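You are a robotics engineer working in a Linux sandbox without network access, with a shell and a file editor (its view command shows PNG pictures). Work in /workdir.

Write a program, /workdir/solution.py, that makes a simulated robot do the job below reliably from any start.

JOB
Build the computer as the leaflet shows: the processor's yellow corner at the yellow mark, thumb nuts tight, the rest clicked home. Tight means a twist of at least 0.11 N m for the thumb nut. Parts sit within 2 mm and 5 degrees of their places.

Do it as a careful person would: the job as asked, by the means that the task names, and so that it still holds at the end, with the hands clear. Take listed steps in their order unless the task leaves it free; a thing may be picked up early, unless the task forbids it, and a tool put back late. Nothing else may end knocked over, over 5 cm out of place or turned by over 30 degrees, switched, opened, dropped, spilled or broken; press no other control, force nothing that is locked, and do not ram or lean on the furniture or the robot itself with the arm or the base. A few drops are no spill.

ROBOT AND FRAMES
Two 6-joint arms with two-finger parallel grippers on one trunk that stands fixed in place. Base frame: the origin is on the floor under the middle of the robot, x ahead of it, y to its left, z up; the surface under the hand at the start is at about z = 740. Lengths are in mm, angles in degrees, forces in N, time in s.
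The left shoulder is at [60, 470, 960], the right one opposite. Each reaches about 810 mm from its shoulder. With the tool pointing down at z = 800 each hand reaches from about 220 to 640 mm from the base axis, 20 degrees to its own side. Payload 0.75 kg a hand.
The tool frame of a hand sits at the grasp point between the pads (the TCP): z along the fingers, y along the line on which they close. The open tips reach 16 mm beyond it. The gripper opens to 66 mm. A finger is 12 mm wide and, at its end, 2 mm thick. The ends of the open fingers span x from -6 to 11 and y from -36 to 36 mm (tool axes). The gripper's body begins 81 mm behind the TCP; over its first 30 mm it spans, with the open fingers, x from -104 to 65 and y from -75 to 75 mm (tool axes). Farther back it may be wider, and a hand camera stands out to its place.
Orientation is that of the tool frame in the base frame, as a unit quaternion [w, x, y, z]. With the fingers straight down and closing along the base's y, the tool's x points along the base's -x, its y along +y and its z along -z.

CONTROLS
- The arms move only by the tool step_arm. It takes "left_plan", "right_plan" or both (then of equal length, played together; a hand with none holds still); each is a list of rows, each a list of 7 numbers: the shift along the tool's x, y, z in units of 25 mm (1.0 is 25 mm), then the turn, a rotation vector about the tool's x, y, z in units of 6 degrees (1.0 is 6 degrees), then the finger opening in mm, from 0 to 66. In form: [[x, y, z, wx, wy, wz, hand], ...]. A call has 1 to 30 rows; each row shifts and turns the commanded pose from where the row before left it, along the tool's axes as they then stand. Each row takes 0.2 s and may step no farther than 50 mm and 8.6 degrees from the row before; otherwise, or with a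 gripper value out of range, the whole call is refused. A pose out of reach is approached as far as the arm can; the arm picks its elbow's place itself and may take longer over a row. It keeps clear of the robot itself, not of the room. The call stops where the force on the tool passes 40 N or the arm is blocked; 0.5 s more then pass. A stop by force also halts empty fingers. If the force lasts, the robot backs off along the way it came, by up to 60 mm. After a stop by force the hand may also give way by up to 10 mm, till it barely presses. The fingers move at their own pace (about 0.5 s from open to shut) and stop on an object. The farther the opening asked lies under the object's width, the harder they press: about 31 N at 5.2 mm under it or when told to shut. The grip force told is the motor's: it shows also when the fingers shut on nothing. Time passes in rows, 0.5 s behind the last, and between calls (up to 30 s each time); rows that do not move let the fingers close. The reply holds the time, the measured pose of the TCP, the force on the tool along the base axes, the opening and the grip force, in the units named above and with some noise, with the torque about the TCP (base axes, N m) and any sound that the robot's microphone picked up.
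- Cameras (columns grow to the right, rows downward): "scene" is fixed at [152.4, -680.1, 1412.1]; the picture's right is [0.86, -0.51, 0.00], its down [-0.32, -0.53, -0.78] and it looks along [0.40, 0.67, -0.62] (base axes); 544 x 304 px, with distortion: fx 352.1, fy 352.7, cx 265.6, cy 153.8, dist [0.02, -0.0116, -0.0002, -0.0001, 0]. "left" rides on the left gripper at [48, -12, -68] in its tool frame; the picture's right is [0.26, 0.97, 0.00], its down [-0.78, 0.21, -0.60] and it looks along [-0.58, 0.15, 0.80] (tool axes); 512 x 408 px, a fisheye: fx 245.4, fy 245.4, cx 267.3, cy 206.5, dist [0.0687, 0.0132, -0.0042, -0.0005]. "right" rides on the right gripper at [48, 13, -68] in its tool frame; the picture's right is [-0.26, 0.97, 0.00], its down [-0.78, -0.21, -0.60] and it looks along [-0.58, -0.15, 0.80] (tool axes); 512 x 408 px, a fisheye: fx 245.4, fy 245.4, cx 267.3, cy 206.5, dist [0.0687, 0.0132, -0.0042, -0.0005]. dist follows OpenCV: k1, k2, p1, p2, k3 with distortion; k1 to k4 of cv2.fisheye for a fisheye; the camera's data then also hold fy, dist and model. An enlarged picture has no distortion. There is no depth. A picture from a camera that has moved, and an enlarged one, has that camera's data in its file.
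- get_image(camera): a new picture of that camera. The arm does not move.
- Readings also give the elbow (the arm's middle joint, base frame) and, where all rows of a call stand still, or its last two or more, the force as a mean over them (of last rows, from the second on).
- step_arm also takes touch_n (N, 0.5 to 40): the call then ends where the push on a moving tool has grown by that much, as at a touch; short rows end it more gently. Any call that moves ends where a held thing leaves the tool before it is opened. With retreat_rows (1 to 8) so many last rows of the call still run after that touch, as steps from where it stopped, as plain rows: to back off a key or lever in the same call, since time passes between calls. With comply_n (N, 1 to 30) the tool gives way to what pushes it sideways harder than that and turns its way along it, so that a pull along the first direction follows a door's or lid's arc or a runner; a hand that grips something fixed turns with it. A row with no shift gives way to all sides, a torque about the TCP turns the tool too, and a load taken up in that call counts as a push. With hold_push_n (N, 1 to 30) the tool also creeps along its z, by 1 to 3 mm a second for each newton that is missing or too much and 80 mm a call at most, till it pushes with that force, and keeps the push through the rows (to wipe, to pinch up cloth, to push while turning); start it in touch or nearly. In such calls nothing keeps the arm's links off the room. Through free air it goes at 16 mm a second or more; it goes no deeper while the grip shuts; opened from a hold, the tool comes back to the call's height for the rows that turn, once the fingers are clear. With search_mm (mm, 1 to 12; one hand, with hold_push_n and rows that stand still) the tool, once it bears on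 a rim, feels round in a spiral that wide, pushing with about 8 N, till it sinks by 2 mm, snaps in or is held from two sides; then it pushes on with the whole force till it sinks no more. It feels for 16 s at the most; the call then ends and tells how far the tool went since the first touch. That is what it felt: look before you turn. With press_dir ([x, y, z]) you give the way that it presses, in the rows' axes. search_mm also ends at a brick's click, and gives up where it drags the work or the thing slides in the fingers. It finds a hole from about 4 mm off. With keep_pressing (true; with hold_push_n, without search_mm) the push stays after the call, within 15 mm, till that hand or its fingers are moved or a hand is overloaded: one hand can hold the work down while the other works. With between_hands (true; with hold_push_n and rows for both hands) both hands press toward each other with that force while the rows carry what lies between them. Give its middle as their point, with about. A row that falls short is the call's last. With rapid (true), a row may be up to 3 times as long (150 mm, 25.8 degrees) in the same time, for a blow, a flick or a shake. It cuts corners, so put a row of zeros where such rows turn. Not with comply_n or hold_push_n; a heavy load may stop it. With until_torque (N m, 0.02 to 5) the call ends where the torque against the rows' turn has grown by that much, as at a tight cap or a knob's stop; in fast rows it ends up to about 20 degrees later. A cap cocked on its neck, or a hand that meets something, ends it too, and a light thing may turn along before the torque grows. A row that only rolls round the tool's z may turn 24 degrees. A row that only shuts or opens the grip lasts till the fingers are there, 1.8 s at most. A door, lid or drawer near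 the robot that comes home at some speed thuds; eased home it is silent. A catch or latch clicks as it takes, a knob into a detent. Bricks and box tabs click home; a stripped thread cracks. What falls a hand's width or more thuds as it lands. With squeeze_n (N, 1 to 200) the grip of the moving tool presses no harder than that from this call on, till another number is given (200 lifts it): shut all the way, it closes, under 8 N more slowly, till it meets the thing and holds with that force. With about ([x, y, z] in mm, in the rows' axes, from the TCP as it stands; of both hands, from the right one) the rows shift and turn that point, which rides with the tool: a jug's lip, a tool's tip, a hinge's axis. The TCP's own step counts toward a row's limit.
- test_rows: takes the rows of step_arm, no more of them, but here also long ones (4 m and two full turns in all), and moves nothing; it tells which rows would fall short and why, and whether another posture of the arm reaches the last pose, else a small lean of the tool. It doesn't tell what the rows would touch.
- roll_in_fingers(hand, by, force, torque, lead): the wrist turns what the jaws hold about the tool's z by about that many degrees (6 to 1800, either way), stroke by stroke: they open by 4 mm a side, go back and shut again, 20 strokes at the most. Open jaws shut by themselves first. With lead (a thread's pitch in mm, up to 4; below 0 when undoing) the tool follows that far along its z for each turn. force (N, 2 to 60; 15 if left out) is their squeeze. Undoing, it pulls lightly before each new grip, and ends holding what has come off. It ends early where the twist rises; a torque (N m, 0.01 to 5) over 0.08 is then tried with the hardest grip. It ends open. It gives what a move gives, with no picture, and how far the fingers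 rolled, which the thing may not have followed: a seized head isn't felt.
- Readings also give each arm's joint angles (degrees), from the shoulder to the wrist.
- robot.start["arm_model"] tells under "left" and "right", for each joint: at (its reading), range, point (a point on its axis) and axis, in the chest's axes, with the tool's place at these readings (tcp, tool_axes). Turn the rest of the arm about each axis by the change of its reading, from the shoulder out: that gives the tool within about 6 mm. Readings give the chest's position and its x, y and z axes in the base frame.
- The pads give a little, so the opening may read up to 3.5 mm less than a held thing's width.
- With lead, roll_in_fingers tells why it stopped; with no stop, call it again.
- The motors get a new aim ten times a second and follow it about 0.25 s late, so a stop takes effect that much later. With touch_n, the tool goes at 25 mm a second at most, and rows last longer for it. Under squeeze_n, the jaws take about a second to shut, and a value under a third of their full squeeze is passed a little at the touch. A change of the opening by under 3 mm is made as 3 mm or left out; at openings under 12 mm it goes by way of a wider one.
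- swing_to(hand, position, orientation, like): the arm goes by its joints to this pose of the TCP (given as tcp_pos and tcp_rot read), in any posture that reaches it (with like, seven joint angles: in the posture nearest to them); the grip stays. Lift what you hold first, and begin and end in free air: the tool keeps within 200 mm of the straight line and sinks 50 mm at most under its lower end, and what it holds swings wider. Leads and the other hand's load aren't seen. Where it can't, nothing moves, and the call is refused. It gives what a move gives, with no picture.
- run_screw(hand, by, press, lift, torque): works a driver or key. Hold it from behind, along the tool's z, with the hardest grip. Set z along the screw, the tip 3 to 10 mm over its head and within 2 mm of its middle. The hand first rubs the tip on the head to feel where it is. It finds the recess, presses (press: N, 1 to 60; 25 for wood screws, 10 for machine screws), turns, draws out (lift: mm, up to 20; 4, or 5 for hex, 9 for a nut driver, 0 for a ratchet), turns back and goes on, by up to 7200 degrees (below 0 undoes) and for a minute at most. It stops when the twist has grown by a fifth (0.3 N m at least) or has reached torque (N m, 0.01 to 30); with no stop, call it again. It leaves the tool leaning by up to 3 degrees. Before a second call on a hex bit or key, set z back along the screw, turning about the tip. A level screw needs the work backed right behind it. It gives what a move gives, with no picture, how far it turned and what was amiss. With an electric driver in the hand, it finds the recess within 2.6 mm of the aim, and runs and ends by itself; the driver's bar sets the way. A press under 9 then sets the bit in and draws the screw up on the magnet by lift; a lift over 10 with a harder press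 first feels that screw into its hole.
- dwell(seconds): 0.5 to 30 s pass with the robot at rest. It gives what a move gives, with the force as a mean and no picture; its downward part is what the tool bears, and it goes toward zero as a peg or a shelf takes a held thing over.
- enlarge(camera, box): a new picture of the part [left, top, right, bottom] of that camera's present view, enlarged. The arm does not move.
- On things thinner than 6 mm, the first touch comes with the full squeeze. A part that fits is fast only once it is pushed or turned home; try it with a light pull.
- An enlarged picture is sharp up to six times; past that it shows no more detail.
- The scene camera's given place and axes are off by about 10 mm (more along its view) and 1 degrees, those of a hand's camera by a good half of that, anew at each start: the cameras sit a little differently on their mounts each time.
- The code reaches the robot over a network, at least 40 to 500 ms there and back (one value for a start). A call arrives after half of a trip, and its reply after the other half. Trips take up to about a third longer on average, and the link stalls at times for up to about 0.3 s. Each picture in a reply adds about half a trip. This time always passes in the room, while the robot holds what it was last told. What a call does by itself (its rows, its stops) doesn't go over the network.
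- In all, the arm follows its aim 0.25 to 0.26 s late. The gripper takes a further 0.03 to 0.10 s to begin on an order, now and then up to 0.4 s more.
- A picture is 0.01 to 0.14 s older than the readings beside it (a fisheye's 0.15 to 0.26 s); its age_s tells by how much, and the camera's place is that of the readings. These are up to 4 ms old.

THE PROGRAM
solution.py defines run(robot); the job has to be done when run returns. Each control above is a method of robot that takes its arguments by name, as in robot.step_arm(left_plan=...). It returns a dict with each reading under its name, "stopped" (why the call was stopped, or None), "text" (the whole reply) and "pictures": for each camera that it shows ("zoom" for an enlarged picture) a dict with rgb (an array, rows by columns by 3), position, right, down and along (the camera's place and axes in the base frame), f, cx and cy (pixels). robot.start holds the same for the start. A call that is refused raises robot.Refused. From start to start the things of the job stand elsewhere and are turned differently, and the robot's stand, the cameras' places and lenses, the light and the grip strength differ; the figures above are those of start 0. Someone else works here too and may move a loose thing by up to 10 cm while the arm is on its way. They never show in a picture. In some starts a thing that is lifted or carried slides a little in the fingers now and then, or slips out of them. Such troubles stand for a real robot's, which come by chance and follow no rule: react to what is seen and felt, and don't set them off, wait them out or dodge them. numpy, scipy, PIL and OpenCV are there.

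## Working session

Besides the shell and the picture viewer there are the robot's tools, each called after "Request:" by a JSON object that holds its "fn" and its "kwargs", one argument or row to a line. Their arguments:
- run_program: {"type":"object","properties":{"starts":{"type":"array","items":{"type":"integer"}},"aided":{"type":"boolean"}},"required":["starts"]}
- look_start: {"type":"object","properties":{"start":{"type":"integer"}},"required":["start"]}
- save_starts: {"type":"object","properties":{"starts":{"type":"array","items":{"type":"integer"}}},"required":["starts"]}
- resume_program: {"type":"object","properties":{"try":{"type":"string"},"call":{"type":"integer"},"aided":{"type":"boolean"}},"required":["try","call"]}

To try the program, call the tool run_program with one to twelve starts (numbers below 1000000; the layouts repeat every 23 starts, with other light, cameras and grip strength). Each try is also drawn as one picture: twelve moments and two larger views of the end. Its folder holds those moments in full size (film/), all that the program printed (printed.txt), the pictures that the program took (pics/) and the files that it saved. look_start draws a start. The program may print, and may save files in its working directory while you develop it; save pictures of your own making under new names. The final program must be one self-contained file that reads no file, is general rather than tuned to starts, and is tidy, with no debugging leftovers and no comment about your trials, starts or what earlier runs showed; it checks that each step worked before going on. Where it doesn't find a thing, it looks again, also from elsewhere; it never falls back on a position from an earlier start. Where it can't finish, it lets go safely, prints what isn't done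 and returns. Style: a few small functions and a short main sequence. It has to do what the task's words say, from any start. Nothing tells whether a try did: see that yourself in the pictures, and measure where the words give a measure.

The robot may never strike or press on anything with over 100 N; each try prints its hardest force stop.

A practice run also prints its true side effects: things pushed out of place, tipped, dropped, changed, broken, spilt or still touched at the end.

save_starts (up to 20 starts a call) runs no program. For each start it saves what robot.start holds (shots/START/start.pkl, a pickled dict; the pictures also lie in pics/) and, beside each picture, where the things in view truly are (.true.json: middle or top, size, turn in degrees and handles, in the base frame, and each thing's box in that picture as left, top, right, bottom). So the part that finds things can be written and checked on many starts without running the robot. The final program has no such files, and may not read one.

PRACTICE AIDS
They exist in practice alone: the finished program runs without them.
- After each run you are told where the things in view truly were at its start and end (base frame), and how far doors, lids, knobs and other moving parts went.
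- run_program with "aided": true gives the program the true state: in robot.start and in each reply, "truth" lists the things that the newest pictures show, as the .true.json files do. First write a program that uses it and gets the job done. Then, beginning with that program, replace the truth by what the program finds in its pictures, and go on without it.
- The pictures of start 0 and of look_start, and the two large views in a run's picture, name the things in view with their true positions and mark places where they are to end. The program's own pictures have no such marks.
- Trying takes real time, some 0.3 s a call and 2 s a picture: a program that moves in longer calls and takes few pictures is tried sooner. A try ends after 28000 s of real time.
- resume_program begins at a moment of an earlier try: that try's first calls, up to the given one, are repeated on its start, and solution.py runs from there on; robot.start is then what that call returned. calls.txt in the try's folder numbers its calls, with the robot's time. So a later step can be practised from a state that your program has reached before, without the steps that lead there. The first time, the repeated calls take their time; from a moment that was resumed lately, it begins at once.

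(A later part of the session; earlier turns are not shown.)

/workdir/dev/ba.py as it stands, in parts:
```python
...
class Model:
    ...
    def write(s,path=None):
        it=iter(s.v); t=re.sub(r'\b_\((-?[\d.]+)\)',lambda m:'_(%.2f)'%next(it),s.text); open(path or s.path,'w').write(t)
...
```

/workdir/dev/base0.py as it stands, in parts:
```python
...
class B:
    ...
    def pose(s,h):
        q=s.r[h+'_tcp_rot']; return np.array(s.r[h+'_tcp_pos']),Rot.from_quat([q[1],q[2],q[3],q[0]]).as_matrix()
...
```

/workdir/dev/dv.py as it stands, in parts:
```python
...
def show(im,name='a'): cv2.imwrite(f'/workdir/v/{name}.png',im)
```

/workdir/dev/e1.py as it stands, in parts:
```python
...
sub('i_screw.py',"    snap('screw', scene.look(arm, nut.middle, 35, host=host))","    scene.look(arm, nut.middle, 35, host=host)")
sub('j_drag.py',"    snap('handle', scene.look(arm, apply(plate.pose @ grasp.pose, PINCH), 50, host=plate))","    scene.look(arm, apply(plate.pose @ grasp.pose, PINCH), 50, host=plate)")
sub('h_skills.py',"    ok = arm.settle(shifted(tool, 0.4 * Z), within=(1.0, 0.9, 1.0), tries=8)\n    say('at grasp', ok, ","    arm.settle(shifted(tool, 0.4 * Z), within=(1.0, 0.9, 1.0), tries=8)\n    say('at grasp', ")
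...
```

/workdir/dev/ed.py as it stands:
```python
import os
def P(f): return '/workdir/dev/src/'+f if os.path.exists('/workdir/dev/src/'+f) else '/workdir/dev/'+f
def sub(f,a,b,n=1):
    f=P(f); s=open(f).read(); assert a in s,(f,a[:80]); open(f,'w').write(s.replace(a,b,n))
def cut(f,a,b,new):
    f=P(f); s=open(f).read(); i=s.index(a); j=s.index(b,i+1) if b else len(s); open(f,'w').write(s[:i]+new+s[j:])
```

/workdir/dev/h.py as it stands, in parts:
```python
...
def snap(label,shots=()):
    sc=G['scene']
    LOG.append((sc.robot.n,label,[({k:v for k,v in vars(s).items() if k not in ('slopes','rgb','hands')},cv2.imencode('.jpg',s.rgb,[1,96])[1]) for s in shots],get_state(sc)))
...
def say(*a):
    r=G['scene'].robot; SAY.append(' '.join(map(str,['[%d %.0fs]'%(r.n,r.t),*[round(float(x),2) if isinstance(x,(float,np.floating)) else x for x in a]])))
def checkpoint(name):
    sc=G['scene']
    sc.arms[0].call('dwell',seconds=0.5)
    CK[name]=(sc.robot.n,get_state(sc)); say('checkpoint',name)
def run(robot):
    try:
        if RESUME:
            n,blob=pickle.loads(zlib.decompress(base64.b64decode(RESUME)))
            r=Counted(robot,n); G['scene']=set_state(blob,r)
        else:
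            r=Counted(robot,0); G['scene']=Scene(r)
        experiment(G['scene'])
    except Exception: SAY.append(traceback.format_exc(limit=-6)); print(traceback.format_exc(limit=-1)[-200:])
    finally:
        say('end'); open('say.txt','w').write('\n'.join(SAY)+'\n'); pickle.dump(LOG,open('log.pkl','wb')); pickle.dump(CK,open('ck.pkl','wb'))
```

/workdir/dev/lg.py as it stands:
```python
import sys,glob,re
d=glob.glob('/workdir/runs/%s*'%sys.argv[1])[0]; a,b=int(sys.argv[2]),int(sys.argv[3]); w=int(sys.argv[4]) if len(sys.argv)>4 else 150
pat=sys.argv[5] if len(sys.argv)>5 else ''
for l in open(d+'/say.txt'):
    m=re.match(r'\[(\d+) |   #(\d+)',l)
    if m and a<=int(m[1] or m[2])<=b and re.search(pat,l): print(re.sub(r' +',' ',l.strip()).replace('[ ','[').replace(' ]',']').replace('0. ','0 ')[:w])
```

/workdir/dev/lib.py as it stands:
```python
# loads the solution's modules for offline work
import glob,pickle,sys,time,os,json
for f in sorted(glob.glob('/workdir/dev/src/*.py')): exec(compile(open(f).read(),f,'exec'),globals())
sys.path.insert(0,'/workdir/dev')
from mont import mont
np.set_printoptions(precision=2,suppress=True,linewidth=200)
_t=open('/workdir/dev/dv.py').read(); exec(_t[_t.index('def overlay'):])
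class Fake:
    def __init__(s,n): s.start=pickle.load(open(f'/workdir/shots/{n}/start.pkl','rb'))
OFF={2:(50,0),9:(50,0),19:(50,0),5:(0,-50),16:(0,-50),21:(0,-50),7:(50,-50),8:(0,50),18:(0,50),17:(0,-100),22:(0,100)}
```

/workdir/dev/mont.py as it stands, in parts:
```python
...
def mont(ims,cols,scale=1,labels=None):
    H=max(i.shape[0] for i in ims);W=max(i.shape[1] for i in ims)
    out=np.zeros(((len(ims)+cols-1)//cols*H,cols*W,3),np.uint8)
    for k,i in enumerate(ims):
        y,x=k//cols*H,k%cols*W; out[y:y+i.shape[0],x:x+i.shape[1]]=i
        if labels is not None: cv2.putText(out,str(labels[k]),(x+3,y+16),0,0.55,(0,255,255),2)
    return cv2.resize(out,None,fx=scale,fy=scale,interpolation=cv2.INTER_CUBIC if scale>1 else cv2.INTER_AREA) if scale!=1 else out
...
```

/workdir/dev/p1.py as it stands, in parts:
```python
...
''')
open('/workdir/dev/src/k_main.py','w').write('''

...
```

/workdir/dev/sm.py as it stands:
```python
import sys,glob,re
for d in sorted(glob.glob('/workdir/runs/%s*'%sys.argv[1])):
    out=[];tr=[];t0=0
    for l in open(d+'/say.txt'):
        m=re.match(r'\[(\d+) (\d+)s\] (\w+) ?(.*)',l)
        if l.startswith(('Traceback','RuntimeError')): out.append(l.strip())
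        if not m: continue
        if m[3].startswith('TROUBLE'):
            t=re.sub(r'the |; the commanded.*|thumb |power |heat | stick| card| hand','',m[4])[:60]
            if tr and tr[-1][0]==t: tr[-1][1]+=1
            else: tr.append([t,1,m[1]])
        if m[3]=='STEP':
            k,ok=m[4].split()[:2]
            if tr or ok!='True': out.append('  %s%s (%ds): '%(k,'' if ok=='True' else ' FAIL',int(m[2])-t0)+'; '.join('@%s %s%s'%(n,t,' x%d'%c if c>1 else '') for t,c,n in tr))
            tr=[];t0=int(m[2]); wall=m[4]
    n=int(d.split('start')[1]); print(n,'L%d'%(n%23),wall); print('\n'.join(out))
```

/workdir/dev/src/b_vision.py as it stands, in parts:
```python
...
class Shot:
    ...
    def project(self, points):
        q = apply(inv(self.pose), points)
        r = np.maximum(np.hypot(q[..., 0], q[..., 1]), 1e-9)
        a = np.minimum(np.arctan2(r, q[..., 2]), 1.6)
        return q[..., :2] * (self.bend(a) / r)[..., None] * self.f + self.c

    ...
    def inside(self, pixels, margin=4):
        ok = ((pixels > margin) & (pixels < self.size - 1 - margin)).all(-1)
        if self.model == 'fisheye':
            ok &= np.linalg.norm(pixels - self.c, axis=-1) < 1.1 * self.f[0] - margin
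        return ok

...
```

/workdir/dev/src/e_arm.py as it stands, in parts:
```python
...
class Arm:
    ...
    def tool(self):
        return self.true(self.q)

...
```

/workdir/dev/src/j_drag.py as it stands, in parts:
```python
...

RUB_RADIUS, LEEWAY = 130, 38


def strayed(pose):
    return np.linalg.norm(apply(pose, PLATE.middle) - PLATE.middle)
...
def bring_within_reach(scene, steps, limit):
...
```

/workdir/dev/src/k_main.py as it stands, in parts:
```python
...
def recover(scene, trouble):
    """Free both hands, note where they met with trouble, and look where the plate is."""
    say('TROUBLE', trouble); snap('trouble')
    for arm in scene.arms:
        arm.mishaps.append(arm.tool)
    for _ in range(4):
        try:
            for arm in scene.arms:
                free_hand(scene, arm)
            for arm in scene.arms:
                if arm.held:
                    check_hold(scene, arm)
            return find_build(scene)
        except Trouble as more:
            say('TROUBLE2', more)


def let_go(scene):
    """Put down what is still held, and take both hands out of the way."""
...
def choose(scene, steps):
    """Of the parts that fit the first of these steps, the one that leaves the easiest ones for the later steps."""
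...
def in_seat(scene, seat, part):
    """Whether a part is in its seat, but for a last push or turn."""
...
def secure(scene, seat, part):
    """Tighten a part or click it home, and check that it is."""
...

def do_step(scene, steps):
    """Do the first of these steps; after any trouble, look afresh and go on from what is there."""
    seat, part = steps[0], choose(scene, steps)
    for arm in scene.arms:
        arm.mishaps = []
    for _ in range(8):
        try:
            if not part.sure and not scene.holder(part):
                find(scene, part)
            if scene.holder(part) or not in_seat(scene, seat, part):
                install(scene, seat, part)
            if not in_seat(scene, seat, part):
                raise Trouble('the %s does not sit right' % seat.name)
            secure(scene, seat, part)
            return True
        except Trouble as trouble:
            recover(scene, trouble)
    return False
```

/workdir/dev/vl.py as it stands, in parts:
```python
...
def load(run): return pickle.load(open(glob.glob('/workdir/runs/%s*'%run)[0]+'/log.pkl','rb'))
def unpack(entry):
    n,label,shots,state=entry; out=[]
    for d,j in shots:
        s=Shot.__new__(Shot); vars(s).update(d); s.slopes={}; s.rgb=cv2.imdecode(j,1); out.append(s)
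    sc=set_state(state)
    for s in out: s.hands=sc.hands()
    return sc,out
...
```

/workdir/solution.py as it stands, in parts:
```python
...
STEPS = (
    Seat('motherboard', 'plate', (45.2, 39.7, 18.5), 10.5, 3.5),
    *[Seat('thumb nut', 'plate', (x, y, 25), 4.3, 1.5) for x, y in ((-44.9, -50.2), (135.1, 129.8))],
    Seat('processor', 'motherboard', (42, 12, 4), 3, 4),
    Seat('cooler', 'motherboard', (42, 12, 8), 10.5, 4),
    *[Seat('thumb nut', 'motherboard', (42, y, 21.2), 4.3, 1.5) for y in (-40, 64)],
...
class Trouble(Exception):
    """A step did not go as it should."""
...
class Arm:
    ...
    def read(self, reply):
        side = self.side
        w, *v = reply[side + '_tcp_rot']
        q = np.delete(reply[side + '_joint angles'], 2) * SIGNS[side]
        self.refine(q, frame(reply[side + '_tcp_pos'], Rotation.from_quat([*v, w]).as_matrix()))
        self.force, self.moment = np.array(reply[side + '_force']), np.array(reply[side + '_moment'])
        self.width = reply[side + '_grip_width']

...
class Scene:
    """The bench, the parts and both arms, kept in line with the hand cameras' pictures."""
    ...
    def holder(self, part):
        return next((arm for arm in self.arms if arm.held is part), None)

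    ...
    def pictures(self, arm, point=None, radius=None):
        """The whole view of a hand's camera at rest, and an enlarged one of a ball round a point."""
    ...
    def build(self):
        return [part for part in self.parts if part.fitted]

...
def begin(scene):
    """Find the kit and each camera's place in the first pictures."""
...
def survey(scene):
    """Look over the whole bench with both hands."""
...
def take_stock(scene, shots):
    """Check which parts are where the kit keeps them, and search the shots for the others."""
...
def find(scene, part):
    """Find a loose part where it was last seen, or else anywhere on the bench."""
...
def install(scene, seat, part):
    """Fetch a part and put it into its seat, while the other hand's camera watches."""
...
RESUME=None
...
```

```bash
cd /workdir/dev; cat src/c_kit.py | sed -n '1,400p'
```

```text
# ---------------------------------------------------------------- the kit
# The world frame is the kit's: its origin is the middle of the mat's top, its axes are the base's.

BLUE, WOOD, GREY, BLACK, GREEN = (77, 106, 139), (135, 108, 80), (112, 121, 129), (28, 30, 32), (64, 110, 88)
WHITE, GOLD, DARK, RED, TEAL = (215, 225, 228), (170, 160, 94), (75, 82, 86), (142, 33, 30), (50, 145, 152)
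YELLOW, COPPER, PURPLE, CREAM = (230, 209, 84), (140, 80, 38), (80, 45, 125), (226, 226, 212)
STEEL, LIME, SLATE, OLIVE = (200, 215, 215), (90, 186, 100), (50, 70, 95), (100, 110, 35)
ROSE, MAROON, MOSS, ASH = (165, 50, 58), (95, 20, 22), (55, 95, 78), (85, 86, 92)
QUARTERS = ((1, 1), (-1, 1), (-1, -1), (1, -1))
BOARD_HOLES = ((-90, -90), (90, 90), (-50, -90), (-30, 90))


def rounded(x, y, dx, dy, r, z0, z1, colour, **more):
    a = np.radians([0, 30, 60, 90])
    return prism([(x + sx * (dx / 2 - r + r * c), y + sy * (dy / 2 - r + r * s))
                  for sx, sy in QUARTERS for c, s in zip(np.cos(a), np.sin(a))], z0, z1, colour, **more)


def socket(x, y, dx, dy, wall, z0, z1, reach=(999, 999), colour=ASH, side=BLACK, weight=0.4):
    """Walls with a bevelled mouth round an opening; they may only reach some way from its corners."""
    walls, half = [], np.array([dx, dy]) / 2
    for axis, sign in product((0, 1), (1, -1)):
        u, v, gap = half[axis], half[1 - axis] + wall * (half[axis] <= half[1 - axis]), half[1 - axis] - reach[1 - axis]
        profile = (u + wall, z0), (u + wall, z1), (u + 0.45 * wall, z1), (u, z1 - 0.75 * wall), (u, z0)
        walls += [Solid([(*np.add((x, y), (sign * a, b)[::1 - 2 * axis]), z) for a, z in profile for b in span], colour, side, weight)
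                  for span in (((gap, v), (-gap, -v)) if gap > 0 else ((-v, v),))]
    return walls


BENCH = Shape([
    box(-215, 400, -800, 800, -40, -8, WOOD, weight=0),
    block(0, 0, 355.5, 831.2, -8, 0, BLUE, side=WOOD, weight=0.5),
    *[box(-180, 180, s * 418.3, s * 432, -8, 12.7, WOOD, weight=0.2) for s in (1, -1)],
    *[disc(-120, y, 2.2, 0, 7, SLATE, sides=6, weight=0) for y in (135, 83, 31, -21)],
    block(-115, 210, 20, 20, 0, 10, BLUE, weight=0), *[block(50, y, 170, 10, 0, 12, BLUE, weight=0) for y in (230, 350)],
    *[block(110, y, 78, 15, 0, 17, SLATE, weight=0) for y in (-300, -360)],
    *[block(90, y, 137, 7, 0, 7.9, SLATE, weight=0) for y in (-195, -240)]])
PLATE = Shape([
    rounded(45, 0, 219.6, 300, 8, 0, 10, GREY, side=DARK),
    *[disc(45.1 + x, 39.8 + y, 5.6, 10, 18.4, (225, 215, 140), sides=6, side=(95, 82, 45)) for x, y in BOARD_HOLES],
    *[disc(45.1 + x, 39.8 + y, 2.4, 18.4, 28.3, STEEL, weight=0.5) for x, y in BOARD_HOLES[:2]],
    *[disc(45.1 + x, 39.8 + y, 2.2, 18.4, 24, GREY, weight=0) for x, y in BOARD_HOLES[2:]],
    disc(-29.8, -110.6, 13.9, 10, 28, DARK, side=BLACK), disc(-29.8, -110.6, 9.6, 28, 28.1, (8, 8, 8)),
    *[wall for y in (-93, -127) for wall in socket(95.5, y, 70.6, 7.6, 4.1, 10, 31.9, colour=GREY)]])
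LEAFLET = Shape([box(195, 400, -300, 300, -8, 300, WHITE, weight=0)])

BOARD = Shape([
    block(0, 0, 200, 200, 0, 2, GREEN),
    block(42, 12, 38.1, 38.1, 2, 3.8, GOLD), *socket(42, 12, 38.4, 38.4, 2.9, 2, 7.1, (8.2, 8.2)),
    block(-16, 25, 20.1, 70, 2, 3.7, ASH, side=BLACK), *socket(-16, 25, 22.6, 72.6, 2.1, 2, 7.5, (2.3, 27.2)),
    prism([(10.6, 31.2), (10.6, 43.4), (22.7, 43.4)], 2, 2.1, YELLOW),
    block(-84, -50, 27.3, 29.3, 2, 6.2, ASH, side=BLACK),
    *[wall for x, y, length in ((-88, 46.4, 25.8), (-52, 16, 86.7))
      for wall in socket(x, y, 2, length, 2.95, 2, 8.6, colour=WHITE, side=DARK)],
    *[wall for y in (-65.9, -87.9) for wall in socket(30, y, 128.4, 2, 2.95, 2, 8.6)],
    box(-14.8, 74.9, 76.2, 99.8, 2, 29.1, STEEL, side=MOSS),
    *[disc(42, y, 4.5, 2, 13.8, WHITE, side=MOSS, weight=0.5) for y in (-40, 64)],
    *[disc(42, y, 2, 13.8, 25, STEEL, weight=0) for y in (-40, 64)],
    *[disc(88, 12 * k - 22, 3.1, 2, 9.6, WHITE, side=MOSS) for k in range(7)],
    *[disc(x, y, r, 2, z, colour) for x, y in BOARD_HOLES for r, z, colour in ((5.7, 2.1, WHITE), (3, 2.2, BLACK))]])
PROCESSOR = Shape([block(0, 0, 38, 38, 0, 1.3, GREEN), block(0, 0, 33.8, 33.8, 1.3, 4, (150, 161, 154)),
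                   prism([(-16.5, 16.5), (-16.5, 3.5), (-3.5, 16.5)], 4, 4.1, YELLOW)])
COOLER = Shape([block(0, 0, 36, 36, 0, 9.4, COPPER, weight=0), block(0, 0, 52.2, 78.4, 9.4, 31.8, COPPER, weight=0.6),
                block(0, 0, 18, 119.8, 6.5, 8.5, STEEL), *[disc(0, y, 3.05, 8.5, 8.6, BLACK) for y in (52, -52)],
                *socket(0, 0, 50.9, 50.9, 1.95, 31.8, 36.6, (9.6, 9.6))])
FAN = Shape([rounded(0, 0, 50.1, 50.1, 3, 0, 15.2, CREAM, side=(157, 157, 140)), disc(0, 0, 22.9, 15.2, 15.3, (57, 57, 53))])
SINK = Shape([block(0, 0, 22, 72, 0, 4.5, (38, 18, 78), side=PURPLE),
              *[block(x, 0, 2, 72, 4.5, 14, (125, 85, 165), side=(50, 28, 95), weight=1 if abs(x) > 8 else 0.4)
                for x in range(-10, 11, 4)]])
NUT = Shape([disc(0, 0, 5.3, 0, 29, RED, side=MAROON), disc(0, 0, 8.8, 29, 41.8, MAROON, side=MAROON),
             disc(0, 0, 8.1, 41.8, 43, RED, side=MAROON)])
MEMORY = Shape([block(0, 0, 132.2, 7.4, 5.8, 36, ROSE), box(-66.5, -35, -3.8, 3.8, 33.8, 36.1, WHITE),
                block(0, 0, 128, 1.6, 0, 6, OLIVE, weight=0.5)])
GRAPHICS = Shape([box(-8, 8, -83.9, 78.2, 5.6, 70.6, (72, 73, 72), side=(42, 44, 48)), block(0, 0, 1.6, 86, 0, 5.6, OLIVE, weight=0.5),
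                  box(-9, 9, 78.2, 79.2, 5.6, 75, GREY, weight=0.15)])
SOUND = Shape([box(-5.9, 5.9, -59.4, 46.9, 6, 57, YELLOW), block(0, 0, 1.6, 25, 0, 6, OLIVE, weight=0.5),
               box(-9, 9, 46.9, 48.1, 6, 61, GREY, weight=0.15)])
DRIVE = Shape([block(0, 0, 69.6, 6.9, 0, 100, TEAL), box(-25, 25, 3.45, 3.55, 29.5, 71.7, WHITE, weight=0.6)])
BUTTON = Shape([disc(0, 0, 9, 0, 17, SLATE, weight=0.3), disc(0, 0, 11.95, 17, 23.5, LIME, side=(60, 135, 70)),
                disc(0, 0, 8, 23.5, 25.5, LIME, weight=0)])

FINGER = [Solid([(x, y, 15) for x in (-2.2, 7.8) for y in (0, 1.4)]
                + [(x, y, -39) for x in (-20.4, 19.3) for y in (4.8, 22.9)], BLACK),
          Solid([(x, y, z) for z, xs, ys in ((-39, (-20.4, 19.3), (4.8, 22.9)), (-52, (-25, 29), (6, 28)),
                                             (-81, (-22, 22), (8, 28))) for x in xs for y in ys], BLACK, weight=0)]
FINGERS = Shape(FINGER), Shape([Solid(s.points * [1, -1, 1], BLACK, weight=s.weight) for s in FINGER])
PALM = Shape([box(-22, 22, -75, 75, -108, -81, BLACK, weight=0), box(-30, 30, -32, 32, -215, -108, BLACK, weight=0),
              box(-104, -30, -23, 23, -140, -96, BLACK, weight=0)])


PINCH = np.array([2.8, 0, 10])


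class Grasp:
    """A way to hold a part: the tool's pose in the part's frame, the width held, and how much to shun it."""

    def __init__(self, pose, width, cost=0.0):
        self.pose, self.width, self.cost, self.meant = pose, width, cost, pose

    def square(self):
        """Let the pads lie flat on the part, as they were meant to."""
        axis, pinch = self.meant[:3, 1], apply(self.pose, PINCH)
        pose = turned(self.pose, np.degrees(np.cross(self.pose[:3, 1], axis)), pinch)
        self.pose = shifted(pose, axis * (axis @ (apply(self.meant, PINCH) - pinch)))


def pinches(point, axis, width, way=-Z, tilts=range(-65, 66, 5), cost=0.0):
    """Grasps that close along `axis` and reach as deep as `point` along `way`, tilted about that axis."""
    found = []
    for tilt in tilts:
        along = rot(np.multiply(axis, tilt)) @ way
        middle = point - 5 * way * (np.cos(np.radians(tilt)) + abs(np.sin(np.radians(tilt))))
        for across in (axis, -axis):
            R = np.array([np.cross(across, along), across, along]).T
            found.append(Grasp(frame(middle - R @ PINCH, R), width, cost))
    return found


def slid(point, along, offsets, price, *how, cost=0.0, **more):
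    """The same pinches at several offsets along a line, at a price for each mm."""
    return [g for d in offsets for g in pinches(np.array(point) + d * along, *how, cost=cost + price * abs(d), **more)]


def round_pinches(point, width, tilts=range(-90, 91, 10), cost=0.0):
    return [g for turn in range(0, 180, 15) for g in pinches(np.array(point), rot(Z * turn) @ Y, width, -Z, tilts, cost)]


def box_pinches(middle, size, shares=(0,)):
    """Pinches across the narrow sides of a box from all round, at some shares of its length."""
    axes = np.eye(3)
    return [g for (a, b, c), sign in product(permutations(range(3)), (1, -1)) if size[a] < 55
            for g in slid(middle + sign * axes[b] * (min(12, size[b] - 1) - size[b] / 2), axes[c], np.multiply(shares, size[c]),
                          0.01, axes[a], size[a], way=sign * axes[b], tilts=range(-45, 46, 15), cost=0.8)]


class Grips:
    """A choice of grasps, with the tool's pose and the price of each."""

    def __init__(self, grasps):
        self.grasps, self.tools, self.costs = grasps, np.array([g.pose for g in grasps]), np.array([g.cost for g in grasps])


class Kind:
    """A kind of part: its shape, where the kit keeps it, how it can be held, and the turns that leave it alike.

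    `rest` is how it may be put down on the mat, if at all; the `odd` grasps serve when it has fallen over.
    The `outline` stands in for a shape whose fine pattern would mislead a first rough fit.
    """

    def __init__(self, name, shape, homes, grasps, turns=(0,), rest=None, odd=(), weight=0.3, outline=None):
        self.name, self.shape, self.homes, self.turns, self.rest, self.weight = name, shape, homes, turns, rest, weight
        self.usual, self.every, self.outline = Grips(grasps), Grips([*grasps, *odd]), outline or shape
        self.top = shape.high[(shape.low[:, :2] <= 1.5).all(1) & (shape.high[:, :2] >= -1.5).all(1), 2].max()
        self.palette, *self.dots = self.outline.dots(400)
        self.hull = shape.skin(shape.radius / 3)
        self.skin = shape.skin(max(5, shape.radius / 8))

    def alike(self, pose):
        return np.array([pose @ frame(R=rot(Z * turn)) for turn in self.turns])


ANY_TURN, UPRIGHT, LYING = range(0, 360, 15), frame(), frame((-20, 0, 5.3), rot(84 * Y))
KINDS = {kind.name: kind for kind in (
    Kind('plate', PLATE, [(0, 0, 0)], round_pinches((-29.8, -110.6, 15), 27.8, range(-40, 41, 20))
         + [g for y in (-93, -127) for g in slid((95.5, y, 19), X, range(-30, 31, 15), 0, Y, 15.6, tilts=range(-50, 51, 10))]),
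    Kind('motherboard', BOARD, [(50, 290, 12)], slid((12, 88.1, 8), X, (0, -10), 0.02, Y, 23.8), weight=2.5),
    Kind('processor', PROCESSOR, [(-115, 210, 10)],
         [g for a, b in ((X, Y), (Y, X)) for g in slid((0, 0, 0.5), a, (0, -4, 4), 0.1, b, 38)],
         rest=UPRIGHT, odd=box_pinches((0, 0, 2), (38, 38, 4))),
    Kind('cooler', COOLER, [(-115, 330, 0)], slid((0, 0, 18), Y, (0, -10, 10, -20, 20), 0.05, X, 52.2),
         (0, 180), UPRIGHT, box_pinches((0, 0, 20.6), (52.2, 78.4, 22.4), (0, -0.4, 0.4))),
    Kind('thumb nut', NUT, [(-120, y, 0) for y in (135, 83, 31, -21)], round_pinches((0, 0, 30.5), 17.5),
         ANY_TURN, LYING, round_pinches((0, 0, 14), 10.6, range(40, 321, 20), 0.8)),
    Kind('fan', FAN, [(-120, -90, 0)], [g for a, b in ((X, Y), (Y, X)) for g in slid((0, 0, 5.5), a, (0, -7, 7), 0.05, b, 50)],
         (0, 90, 180, 270), UPRIGHT, box_pinches((0, 0, 7.6), (50, 50, 15.2), (0, -0.25, 0.25))),
    Kind('heat sink', SINK, [(-135, -185, 0)], slid((0, 0, 6), Y, (0, -12, 12, -24, 24), 0.03, X, 22),
         (0, 180), UPRIGHT, box_pinches((0, 0, 7), (22, 72, 14), (0, -0.35, 0.35)),
         outline=Shape([block(0, 0, 22, 72, 0, 14, (105, 65, 150), side=PURPLE)])),
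    Kind('memory stick', MEMORY, [(90, -195, 2), (90, -240, 2)],
         [g for z in (19, 24) for g in slid((0, 0, z), X, range(-45, 46, 15), 0.04, Y, 7.1, cost=z / 30 - 0.6)],
         odd=box_pinches((0, 0, 18), (132, 7.4, 36), (0, -0.2, 0.2, -0.4, 0.4))),
    Kind('sound card', SOUND, [(-85, -315, 2)], slid((0, -5, 36), Y, range(-30, 31, 15), 0.03, X, 11.8),
         odd=box_pinches((0, -3, 31.5), (11.8, 100, 51), (-0.3, 0.3, -0.42))),
    Kind('graphics card', GRAPHICS, [(-20, -315, 2)], slid((0, 0, 48), Y, range(-45, 46, 15), 0.03, X, 16),
         odd=box_pinches((0, -3, 38), (16, 162, 65), (0, -0.3, 0.3))),
    Kind('power button', BUTTON, [(-140, -290, 0)], round_pinches((0, 0, 18), 24),
         ANY_TURN, UPRIGHT, round_pinches((0, 0, 8), 18, range(100, 261, 20), 0.8)),
    Kind('drive', DRIVE, [(110, -300, 0), (110, -360, 0)], slid((0, 0, 78), X, (0, -15, 15), 0.03, Y, 6.9),
         odd=box_pinches((0, 0, 50), (69.6, 6.9, 100), (0, -0.3, 0.3))))}


class Part(Body):
    """A part; `seen` tells that its place is roughly known, `sure` that it can serve as a landmark."""

    def __init__(self, kind, home):
        super().__init__(kind.shape, frame(home))
        self.kind, self.seen, self.sure, self.fitted = kind, True, True, kind.name == 'plate'
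        self.home, self.rested, self.clicked = self.pose, self.pose, False

    @property
    def middle(self):
        return apply(self.pose, self.shape.middle)

    @property
    def rolls(self):
        """Whether it is a nut on its side, which rolls out of a finger's way."""
        return self.kind.rest is LYING and self.pose[2, 2] < 0.5

    def level(self):
        """Roll a round part that lies on its side till its y is level, as its grasps need that."""
        axis = self.pose[:3, 2]
        if self.kind.turns is ANY_TURN and abs(axis[2]) < 0.9:
            y = unit(np.cross(Z, axis))
            self.pose = frame(self.pose[:3, 3], np.array([np.cross(y, axis), y, axis]).T)

    def like(self, goal):
        """Of the poses that are like the goal, the one nearest to the part's."""
        turn = rotvec(inv(goal) @ self.pose)[2]
        if self.kind.turns is not ANY_TURN:
            turn = min(self.kind.turns, key=lambda option: abs(wrap(option - turn)))
        return goal @ frame(R=rot(Z * turn))


class Seat:
    """A place on a host for a kind of part.

    Its guides begin `entry` mm higher, and hold the part from `inside` mm on; `force` is the most that clicks it home.
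    """

    def __init__(self, name, host, at, entry, inside, force=0):
        self.name, self.host, self.at, self.entry, self.inside, self.force = name, host, frame(at), entry, inside, force


STEPS = (
    Seat('motherboard', 'plate', (45.2, 39.7, 18.5), 10.5, 3.5),
    *[Seat('thumb nut', 'plate', (x, y, 25), 4.3, 1.5) for x, y in ((-44.9, -50.2), (135.1, 129.8))],
    Seat('processor', 'motherboard', (42, 12, 4), 3, 4),
    Seat('cooler', 'motherboard', (42, 12, 8), 10.5, 4),
    *[Seat('thumb nut', 'motherboard', (42, y, 21.2), 4.3, 1.5) for y in (-40, 64)],
    Seat('heat sink', 'motherboard', (-16, 25, 4), 3, 3.5, 26),
    Seat('fan', 'cooler', (0, 0, 32), 4, 3.5, 26),
    *[Seat('memory stick', 'motherboard', (30, y, 4), 5, 3.2, 26) for y in (-65.9, -87.9)],
    Seat('sound card', 'motherboard', (-88, 46.4, 4), 5, 3.2, 26),
    Seat('graphics card', 'motherboard', (-52, 16, 4), 5, 3.2, 26),
    Seat('power button', 'plate', (-29.8, -110.6, 12), 16, 10, 20),
    *[Seat('drive', 'plate', (95.5, y, 10), 22, 16, 26) for y in (-93, -127)])
```

```bash
cd /workdir/dev; cat > e2.py <<'EOF'
from ed import *
sub('k_main.py',"    say('TROUBLE', trouble); snap('trouble')\n","    print('Trouble:', trouble)\n    say('TROUBLE', trouble); snap('trouble')\n")
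sub('k_main.py',"            say('TROUBLE2', more)\n","            print('Trouble:', more)\n            say('TROUBLE2', more)\n")
cut('k_main.py',"def do_step(",None,'''def fit_part(scene, seat, part):
    """Go on with a step from whatever is there, till its part is fast in its seat."""
    if not part.sure and not scene.holder(part):
        find(scene, part)
    if scene.holder(part) or not in_seat(scene, seat, part):
        install(scene, seat, part)
    if not in_seat(scene, seat, part):
        raise Trouble('the %s does not sit right' % seat.name)
    secure(scene, seat, part)


def attempt(scene, action, *arguments):
    """Try something several times, with a recovery after each trouble; tells whether it worked."""
    for arm in scene.arms:
        arm.mishaps = []
    for _ in range(8):
        try:
            action(scene, *arguments)
            return True
        except Trouble as trouble:
            recover(scene, trouble)
    return False


def look_round(scene):
    take_stock(scene, survey(scene))


def do_step(scene, index):
    """Do one of the leaflet's steps; the plate is drawn within reach before each stage of the build."""
    if index in STAGES:
        bring_within_reach(scene, *STAGES[index])
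    return attempt(scene, fit_part, STEPS[index], choose(scene, STEPS[index:]))


def run(robot):
    scene, done = Scene(robot), 0
    begin(scene)
    if attempt(scene, look_round):
        while done < len(STEPS) and do_step(scene, done):
            done += 1
    let_go(scene)
    print('Not fitted: ' + ', '.join(seat.name for seat in STEPS[done:]) if STEPS[done:] else 'The computer is built.')
''')
sub('j_drag.py',"RUB_RADIUS, LEEWAY = 130, 38\n","RUB_RADIUS, LEEWAY = 130, 38\n# By the first step of each stage of the build: its steps, and how far the plate may be from its first place meanwhile.\nSTAGES = {1: (STEPS[1:9], 100), 9: (STEPS[9:], LEEWAY)}\n")
sub('h.py',"def run(robot):","def print(*a): pass\nimport builtins\ndef run(robot):")
sub('h.py',"print(traceback.format_exc(limit=-1)[-200:])","builtins.print(traceback.format_exc(limit=-1)[-200:])")
EOF
python e2.py
cat > x8.py <<'EOF'
def experiment(scene):
    if not RESUME: begin(scene); attempt(scene,look_round); scene.k=0; scene.bad=[]
    for k,seat in list(enumerate(STEPS[:LAST]))[scene.k:]:
        if k in (5,6,8) and 4 in scene.bad or k==4 and 3 in scene.bad: scene.bad.append(k); continue
        ok=do_step(scene,k); say('STEP',k,ok,'wall %.0f cpu %.0f'%(time.time()-T0,time.process_time()))
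        scene.k=k+1
        if not ok: scene.bad.append(k)
        if not ok: let_go(scene)
        checkpoint('s%d'%k)
        if not ok and k==0: break
    let_go(scene)
    builtins.print('failed steps',scene.bad)
T0=time.time()
LAST=16; WALL=6000
EOF
cat x9.py
cat > final.py <<'EOF'
# builds the tidy solution: src without the say/snap statements
import ast,glob,sys,re,builtins
head=open('/workdir/dev/head.txt').read()
src=''.join(open(f).read() for f in sorted(glob.glob('/workdir/dev/src/*.py')))
tree=ast.parse(src); lines=src.split('\n'); drop=set()
for n in ast.walk(tree):
    if isinstance(n,ast.Expr) and isinstance(n.value,ast.Call) and getattr(n.value.func,'id','') in('say','snap'):
        for l in range(n.lineno,n.end_lineno+1): drop.add(l-1)
        assert re.match(r'\s*(say|snap)\(',lines[n.lineno-1]),lines[n.lineno-1]
        for m in ast.walk(n):
            if isinstance(m,ast.Call) and getattr(m.func,'attr','') in('look','pictures','settle','move','call'): print('SIDE EFFECT',lines[n.lineno-1])
out=head+'\n'.join(l for i,l in enumerate(lines) if i not in drop)
tree=ast.parse(out)
# crude lint: unused locals, unused or undefined globals
defined={n.name for n in tree.body if isinstance(n,(ast.FunctionDef,ast.ClassDef))}
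for n in tree.body:
    if isinstance(n,ast.Assign): defined|={m.id for t in n.targets for m in ast.walk(t) if isinstance(m,ast.Name)}
    if isinstance(n,(ast.Import,ast.ImportFrom)): defined|={(a.asname or a.name) for a in n.names}
loads=[m.id for m in ast.walk(tree) if isinstance(m,ast.Name) and isinstance(m.ctx,ast.Load)]
print('unused globals',defined-set(loads)-{'run'})
attrs={m.attr for m in ast.walk(tree) if isinstance(m,ast.Attribute) and isinstance(m.ctx,ast.Load)}
print('unused methods',[f.name for c in tree.body if isinstance(c,ast.ClassDef) for f in c.body if isinstance(f,ast.FunctionDef) and f.name not in attrs and f.name[0]!='_'])
print('unused attrs',{m.attr for m in ast.walk(tree) if isinstance(m,ast.Attribute) and isinstance(m.ctx,ast.Store)}-attrs)
for top in tree.body:
  for f in ([top] if isinstance(top,ast.FunctionDef) else [g for g in top.body if isinstance(g,ast.FunctionDef)] if isinstance(top,ast.ClassDef) else []):
    st={m.id for m in ast.walk(f) if isinstance(m,ast.Name) and isinstance(m.ctx,ast.Store)}|{m.arg for m in ast.walk(f) if isinstance(m,ast.arg)}|{m.name for m in ast.walk(f) if isinstance(m,(ast.ExceptHandler,ast.FunctionDef)) and m.name and m is not f}
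    ld={m.id for m in ast.walk(f) if isinstance(m,ast.Name) and isinstance(m.ctx,ast.Load)}
    if st-ld-{'_','self'}: print('unused in',f.name,st-ld-{'_','self'})
    if ld-st-defined-set(dir(builtins)): print('UNDEFINED in',f.name,ld-st-defined-set(dir(builtins)))
print(len(out.split('\n')),'lines; longest',max(map(len,out.split('\n'))))
open(sys.argv[1] if len(sys.argv)>1 else '/workdir/solution.py','w').write(out)
EOF
cat > head.txt <<'EOF'
"""Build the computer as the leaflet shows.

The program keeps a model of the bench and of every part, and lays its edges onto the hand cameras' pictures.
That tells where the parts are, how they sit in the fingers, and how far the arms' readings are off.
One hand fits a part while the other one's camera watches; each step is checked, and tried again after any trouble.
"""
EOF
python final.py; cp /workdir/solution.py /workdir/dev/final_v1.py
```

```text
def experiment(scene):
    if not RESUME: begin(scene); take_stock(scene,survey(scene)); scene.k=0; scene.bad=[]
    for k in ONLY:
        if k<scene.k: continue
        ok=do_step(scene,STEPS[k:]); say('STEP',k,ok,'wall %.0f cpu %.0f'%(time.time()-T0,time.process_time()))
        scene.k=k+1
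        if not ok: scene.bad.append(k)
        checkpoint('s%d'%k)
        if not ok: let_go(scene)
    let_go(scene)
    print('failed steps',scene.bad)
T0=time.time()
ONLY=[0,7,11]; WALL=1500
unused globals set()
unused methods []
unused attrs set()
unused in find_build {'azimuth'}
2308 lines; longest 137
```

```bash
cd /workdir/dev; python sm.py 045; python lg.py 045_start225 28 60 170
```

```text
207 L0 15 True wall 3264 cpu 450
  0 (226s): @120 motherboard does not sit right
  4 (168s): @502 cooler is not where it was
  9 (130s): @1165 right arm stopped in row 2 (right): arm was blocked
211 L4 12 True wall 3753 cpu 498
  1 (573s): @145 right arm stopped in row 2 (right): arm was blocked x2; @209 something is in way of fingers
  7 (391s): @1166 left arm refused: it found no way there; nothing moved
  9 (295s): @1505 right arm stopped in row 2 (right): arm was blocked; @1531 something is in way of fingers
Traceback (most recent call last):
RuntimeError: wall limit
213 L6 15 True wall 2988 cpu 355

216 L9 15 True wall 4890 cpu 741
  0 (1697s): @370 motherboard does not go into its place x3
  9 (398s): @2372 right arm stopped in row 2 (right): arm was blocked x4
218 L11 15 True wall 3685 cpu 561
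  4 (209s): @536 cooler is not where it was
  6 (663s): @843 something is in way of fingers x4
  9 (253s): @1372 right arm stopped in row 2 (right): arm was blocked x2
  12 (161s): @1637 graphics is not where it was
219 L12 15 True wall 3233 cpu 432
  9 (259s): @1104 right arm stopped in row 2 (right): arm was blocked x3
220 L13 15 True wall 3519 cpu 412
  5 (601s): @604 something is in way of fingers
222 L15 15 True wall 3299 cpu 375
  12 (151s): @1374 graphics is not where it was
223 L16 15 True wall 3581 cpu 446
  15 (176s): @1751 drive slipped out of fingers
225 L18 15 True wall 4799 cpu 727
  0 (659s): @357 motherboard does not go into its place
  2 FAIL (690s): @629 nut is not to be seen x8
  6 FAIL (2506s): @1432 nut is not down x8
226 L19 15 True wall 3652 cpu 504
  1 (539s): @119 right arm stopped in row 2 (right): arm was blocked x2
  6 (456s): @912 nut has slid too far in fingers
  7 (330s): @1100 fingers did not close as they should
  9 (166s): @1353 right arm stopped in row 2 (right): arm was blocked
  14 (159s): @1760 something is in way of fingers
228 L21 15 True wall 3825 cpu 564
  1 (556s): @264 something is in way of fingers
  2 (551s): @488 nut is not on its stud; @498 left arm stopped in row 7 (left): force on tool passed its l; @507 left arm stopped in row 3 (left): force on tool passed its l
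  3 (129s): @607 left arm stopped in row 3 (left): force on tool passed its l
  4 (190s): @700 cooler is not where it was
  6 (508s): @983 something is in way of fingers
  7 (338s): @1222 sink slipped out of fingers
  8 (287s): @1404 left arm stopped in row 8 (left): force on tool passed its l
[29 58s] [-0.86 -0.21 0.08 2.75 -1.95 -0.94 -0.03 0.13 -507.27 -31.46 -748.25] 43.13077850190824
[33 65s] [-0.92 -0.11 -0.06 2.75 -1.92 -1.01 -0.04 0.28 -508.01 -31.65 -748.22] 38.01491788477008
[33 65s] spot motherboard 0.46
[33 65s] spot processor 0.38
[33 65s] spot cooler 0.34
[33 65s] spot thumb nut -0.89
[33 65s] spot thumb nut -0.94
[33 65s] spot thumb nut -0.94
[33 65s] spot thumb nut -0.94
[33 65s] spot fan 0.42
[33 65s] spot heat sink 0.33
[33 65s] spot memory stick 0.22
[33 65s] spot memory stick 0.23
[33 65s] spot sound card 0.13
[33 65s] spot graphics card 0.12
[33 65s] spot power button 0.37
[33 65s] spot drive 0.24
[33 65s] spot drive 0.18
[33 65s] spot thumb nut False
[33 65s] found 0.27 [-149.97 85.45 6.9] [-0.76 -0.64 0.07]
[33 65s] spot thumb nut False
[33 65s] found 0.3 [-190.99 33.5 1.93] [-0.52 -0.84 -0.15]
[33 65s] spot thumb nut False
[33 65s] found 0.26 [-184.3 175.54 3.02] [-0.64 0.75 -0.16]
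[33 65s] spot thumb nut False
[33 65s] found 0.21 [-189.2 -25.12 2.11] [-0.59 -0.79 -0.15]
[33 65s] INSTALL motherboard left 0.09 [13.92 88.1 23.62 0 175. 0.] 5.0 11.37930814648017
[38 106s] build 0.7 [0.29 0.38 0.01 -0.01 -0.09 0.03] [0.28 0.32 0 0 0 0.02]
[46 116s] pick look 0.82 [0.41 0.49 -0.58 -0.13 -0.09 -0.09]
[46 116s] spot motherboard 0.16
[50 121s] pick look 0.82 [0.16 -0.29 -0.39 0 0 -0.05]
[51 125s] at grasp True [-0.21 -0.44 0.44 -0.07 0.08 -0.36]
[52 126s] gripped 23.8 [0.1 -0.35 0.05 -0.03 -0.04 -0.39] [-2.6 -0.6 5.5]
#53 step_arm: heard: thud
```

```bash
cd /workdir/runs/045_start225; ls . film | head -40; ls pics | wc -l; sed -n '30,56p' calls.txt | cut -c1-200; ls pics | head -50 | tr '\n' ' '; cat /workdir/dev/vc.py
```

```text
.:
calls.txt
ck.pkl
film
film.png
log.pkl
pics
printed.txt
say.txt
solution.py

film:
00_0s.png
01_115s.png
02_309s.png
03_589s.png
04_1017s.png
05_1550s.png
06_2118s.png
07_3214s.png
08_3757s.png
09_4388s.png
10_5398s.png
11_6139s.png
1264
30 59.8 s swing_to
31 63.6 s step_arm
32 65.0 s dwell
33 65.4 s get_image
34 96.6 s swing_to
35 103.5 s step_arm
36 104.6 s step_arm
37 105.9 s dwell
38 106.3 s get_image
39 108.4 s dwell
40 108.7 s enlarge
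41 109.3 s get_image
42 110.8 s swing_to
43 114.1 s step_arm
44 115.5 s dwell
45 115.8 s enlarge
46 116.4 s get_image
47 119.8 s step_arm
48 121.2 s dwell
49 121.5 s enlarge
50 122.1 s get_image
51 125.1 s step_arm
52 126.3 s step_arm
53 128.8 s step_arm
54 133.5 s step_arm
55 134.6 s swing_to
56 141.1 s step_arm
000_left.json 000_left.png 000_right.json 000_right.png 000_scene.json 000_scene.png 005_left.json 005_left.png 010_left.json 010_left.png 015_left.json 015_left.png 020_left.json 020_left.png 025_right.json 025_right.png 030_right.json 030_right.png 036_right.json 036_right.png 041_right.json 041_right.png 048_right.json 048_right.png 050_zoom.json 050_zoom.png 051_right.json 051_right.png 057_zoom.json 057_zoom.png 058_left.json 058_left.png 061_zoom.json 061_zoom.png 062_left.json 062_left.png 073_zoom.json 073_zoom.png 074_left.json 074_left.png 076_zoom.json 076_zoom.png 077_right.json 077_right.png 085_zoom.json 085_zoom.png 086_left.json 086_left.png 089_zoom.json 089_zoom.png # python vc.py cols scale run/start:call[:w|z|r] ...   overlays of the looks logged at these calls
import sys
ARG=sys.argv[:]; __name__='x'
exec(open('/workdir/dev/vl.py').read())
os.system('rm -f /workdir/v/a.png')
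ims=[];LL={};lab=[]
for a in ARG[3:]:
    run,call,*m=a.split(':'); m=m[0] if m else 'wz'
    if run not in LL: LL={run:load('%s_start%s'%tuple(run.split('/')))}
    es=[e for e in LL[run] if e[2] and e[0]<=int(call)]; es=[e for e in es if e[0]==es[-1][0]]
    for e in es[-2:]:
        sc,shots=unpack(e)
        for k,s in enumerate(shots):
            if 'wz'[k] not in m: continue
            z=float(ARG[2])*512/max(s.size); s.rgb=(255*(s.rgb/255.)**.75).astype(np.uint8)
            ims.append(cv2.resize(s.rgb[:,:,::-1],None,fx=z,fy=z,interpolation=cv2.INTER_CUBIC) if 'r' in m else overlay(s,[sc.bench]+[p for p in sc.parts if p.seen]+sc.hands(),[],z,7/z))
            lab.append('%s #%d %s'%(run,e[0],e[1]))
show(mont(ims,int(ARG[1]),1,lab))
```

View /workdir/runs/045_start225/film.png

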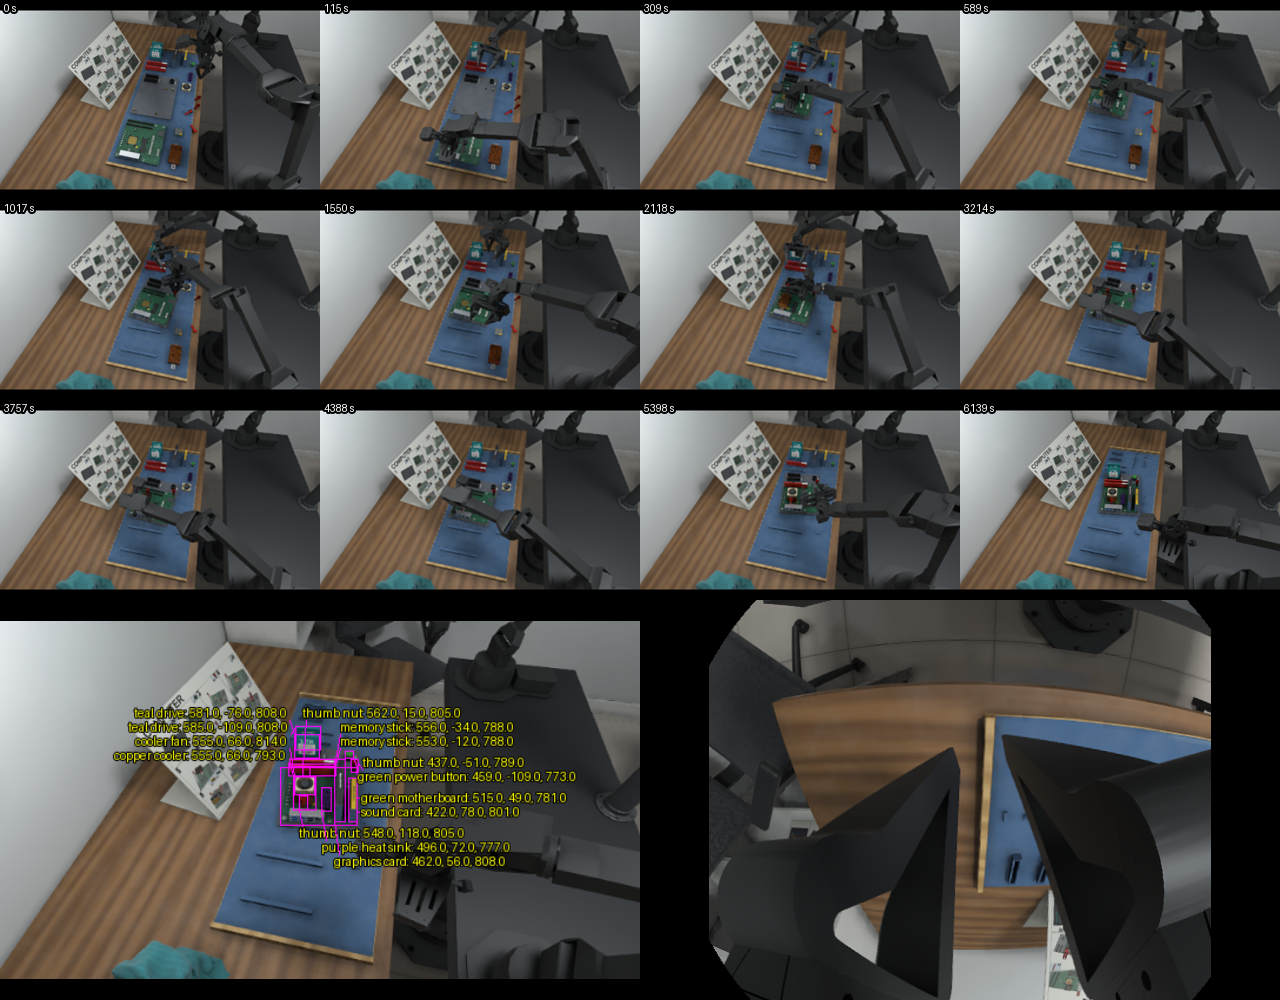

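```bash
cd /workdir/runs/045_start225; python - <<'EOF'
import cv2,numpy as np
ims=[]
for f in ['00_0s','01_115s','02_309s']:
    im=cv2.imread('film/%s.png'%f); h,w=im.shape[:2]
    c=im[int(h*.35):int(h*.9),int(w*.5):int(w*.72)]
    ims.append(cv2.resize(c,None,fx=420/c.shape[1],fy=420/c.shape[1],interpolation=cv2.INTER_CUBIC))
print(im.shape)
cv2.imwrite('/workdir/v/a.png',(255*(np.hstack(ims)/255.)**.7).astype(np.uint8))
EOF
```

```text
(400, 640, 3)
```

View /workdir/v/a.png

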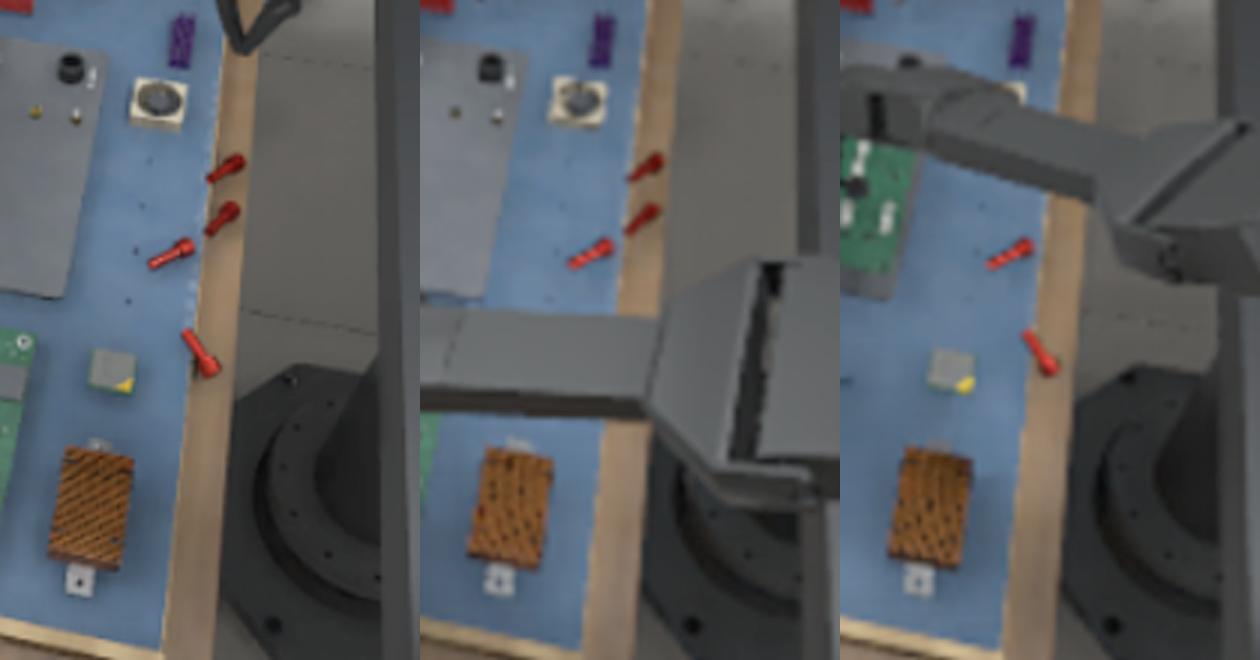

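```bash
cd /workdir/dev; cat vl.py; cat > t71.py <<'EOF'
import sys
ARG=sys.argv[:]; __name__='x'
exec(open('/workdir/dev/vl.py').read())
L=load('045_start225'); ims=[];lab=[]
for e in L:
    if e[2] and e[0]<100:
        sc,shots=unpack(e); s=shots[0]
        for P in ([-191,33,2],):
            P=np.array(P,float); px=s.project(P)
            if s.inside(px,10) and max(s.size)==512 and min(s.size)==408:
                d=np.linalg.norm(P-s.pose[:3,3]); h=int(245*60/d)
                c=cv2.getRectSubPix(s.rgb,(2*h,2*h),(float(px[0]),float(px[1])))
                ims.append(cv2.resize((255*(c/255.)**.7).astype(np.uint8)[:,:,::-1],(200,200),interpolation=cv2.INTER_CUBIC)); lab.append('#%d %s'%(e[0],e[1]))
        print(e[0],e[1],[a.tool[:3,3].round() for a in sc.arms])
show(mont(ims,6,1,lab))
EOF
python t71.py
```

```text
# python vw.py run 'indices' cols [scale] [raw]   : overlays of logged looks
exec(open('/workdir/dev/lib.py').read()); exec(open('/workdir/dev/h.py').read())
def load(run): return pickle.load(open(glob.glob('/workdir/runs/%s*'%run)[0]+'/log.pkl','rb'))
def unpack(entry):
    n,label,shots,state=entry; out=[]
    for d,j in shots:
        s=Shot.__new__(Shot); vars(s).update(d); s.slopes={}; s.rgb=cv2.imdecode(j,1); out.append(s)
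    sc=set_state(state)
    for s in out: s.hands=sc.hands()
    return sc,out
def face(shot,origin,u,v,ur,vr,ppm,grid=5):
    a=np.arange(*ur,1/ppm); b=np.arange(*vr,1/ppm)[::-1]
    P=origin+a[None,:,None]*u+b[:,None,None]*v
    im=cv2.remap(shot.rgb[:,:,::-1].copy(),shot.project(P).astype(np.float32),None,cv2.INTER_CUBIC)
    im=(255*(im/255.)**.65).astype(np.uint8)
    for x in np.arange(np.ceil(ur[0]/grid)*grid,ur[1],grid):
        c=int(round((x-ur[0])*ppm)); im[::6,min(c,im.shape[1]-1)]=(0,255,255); cv2.putText(im,'%g'%x,(c-8,11),0,.38,(255,255,255),1,cv2.LINE_AA)
    for y in np.arange(np.ceil(vr[0]/grid)*grid,vr[1],grid):
        r=len(b)-1-int(round((y-vr[0])*ppm)); im[r,::6]=(0,255,255); cv2.putText(im,'%g'%y,(0,r+4),0,.38,(255,255,255),1,cv2.LINE_AA)
    return im
def side(shot,origin,ur,vr,ppm,grid=5):
    d=origin-shot.pose[:3,3]; return face(shot,origin,unit(np.cross(d,Z)),Z,ur,vr,ppm,grid)
```

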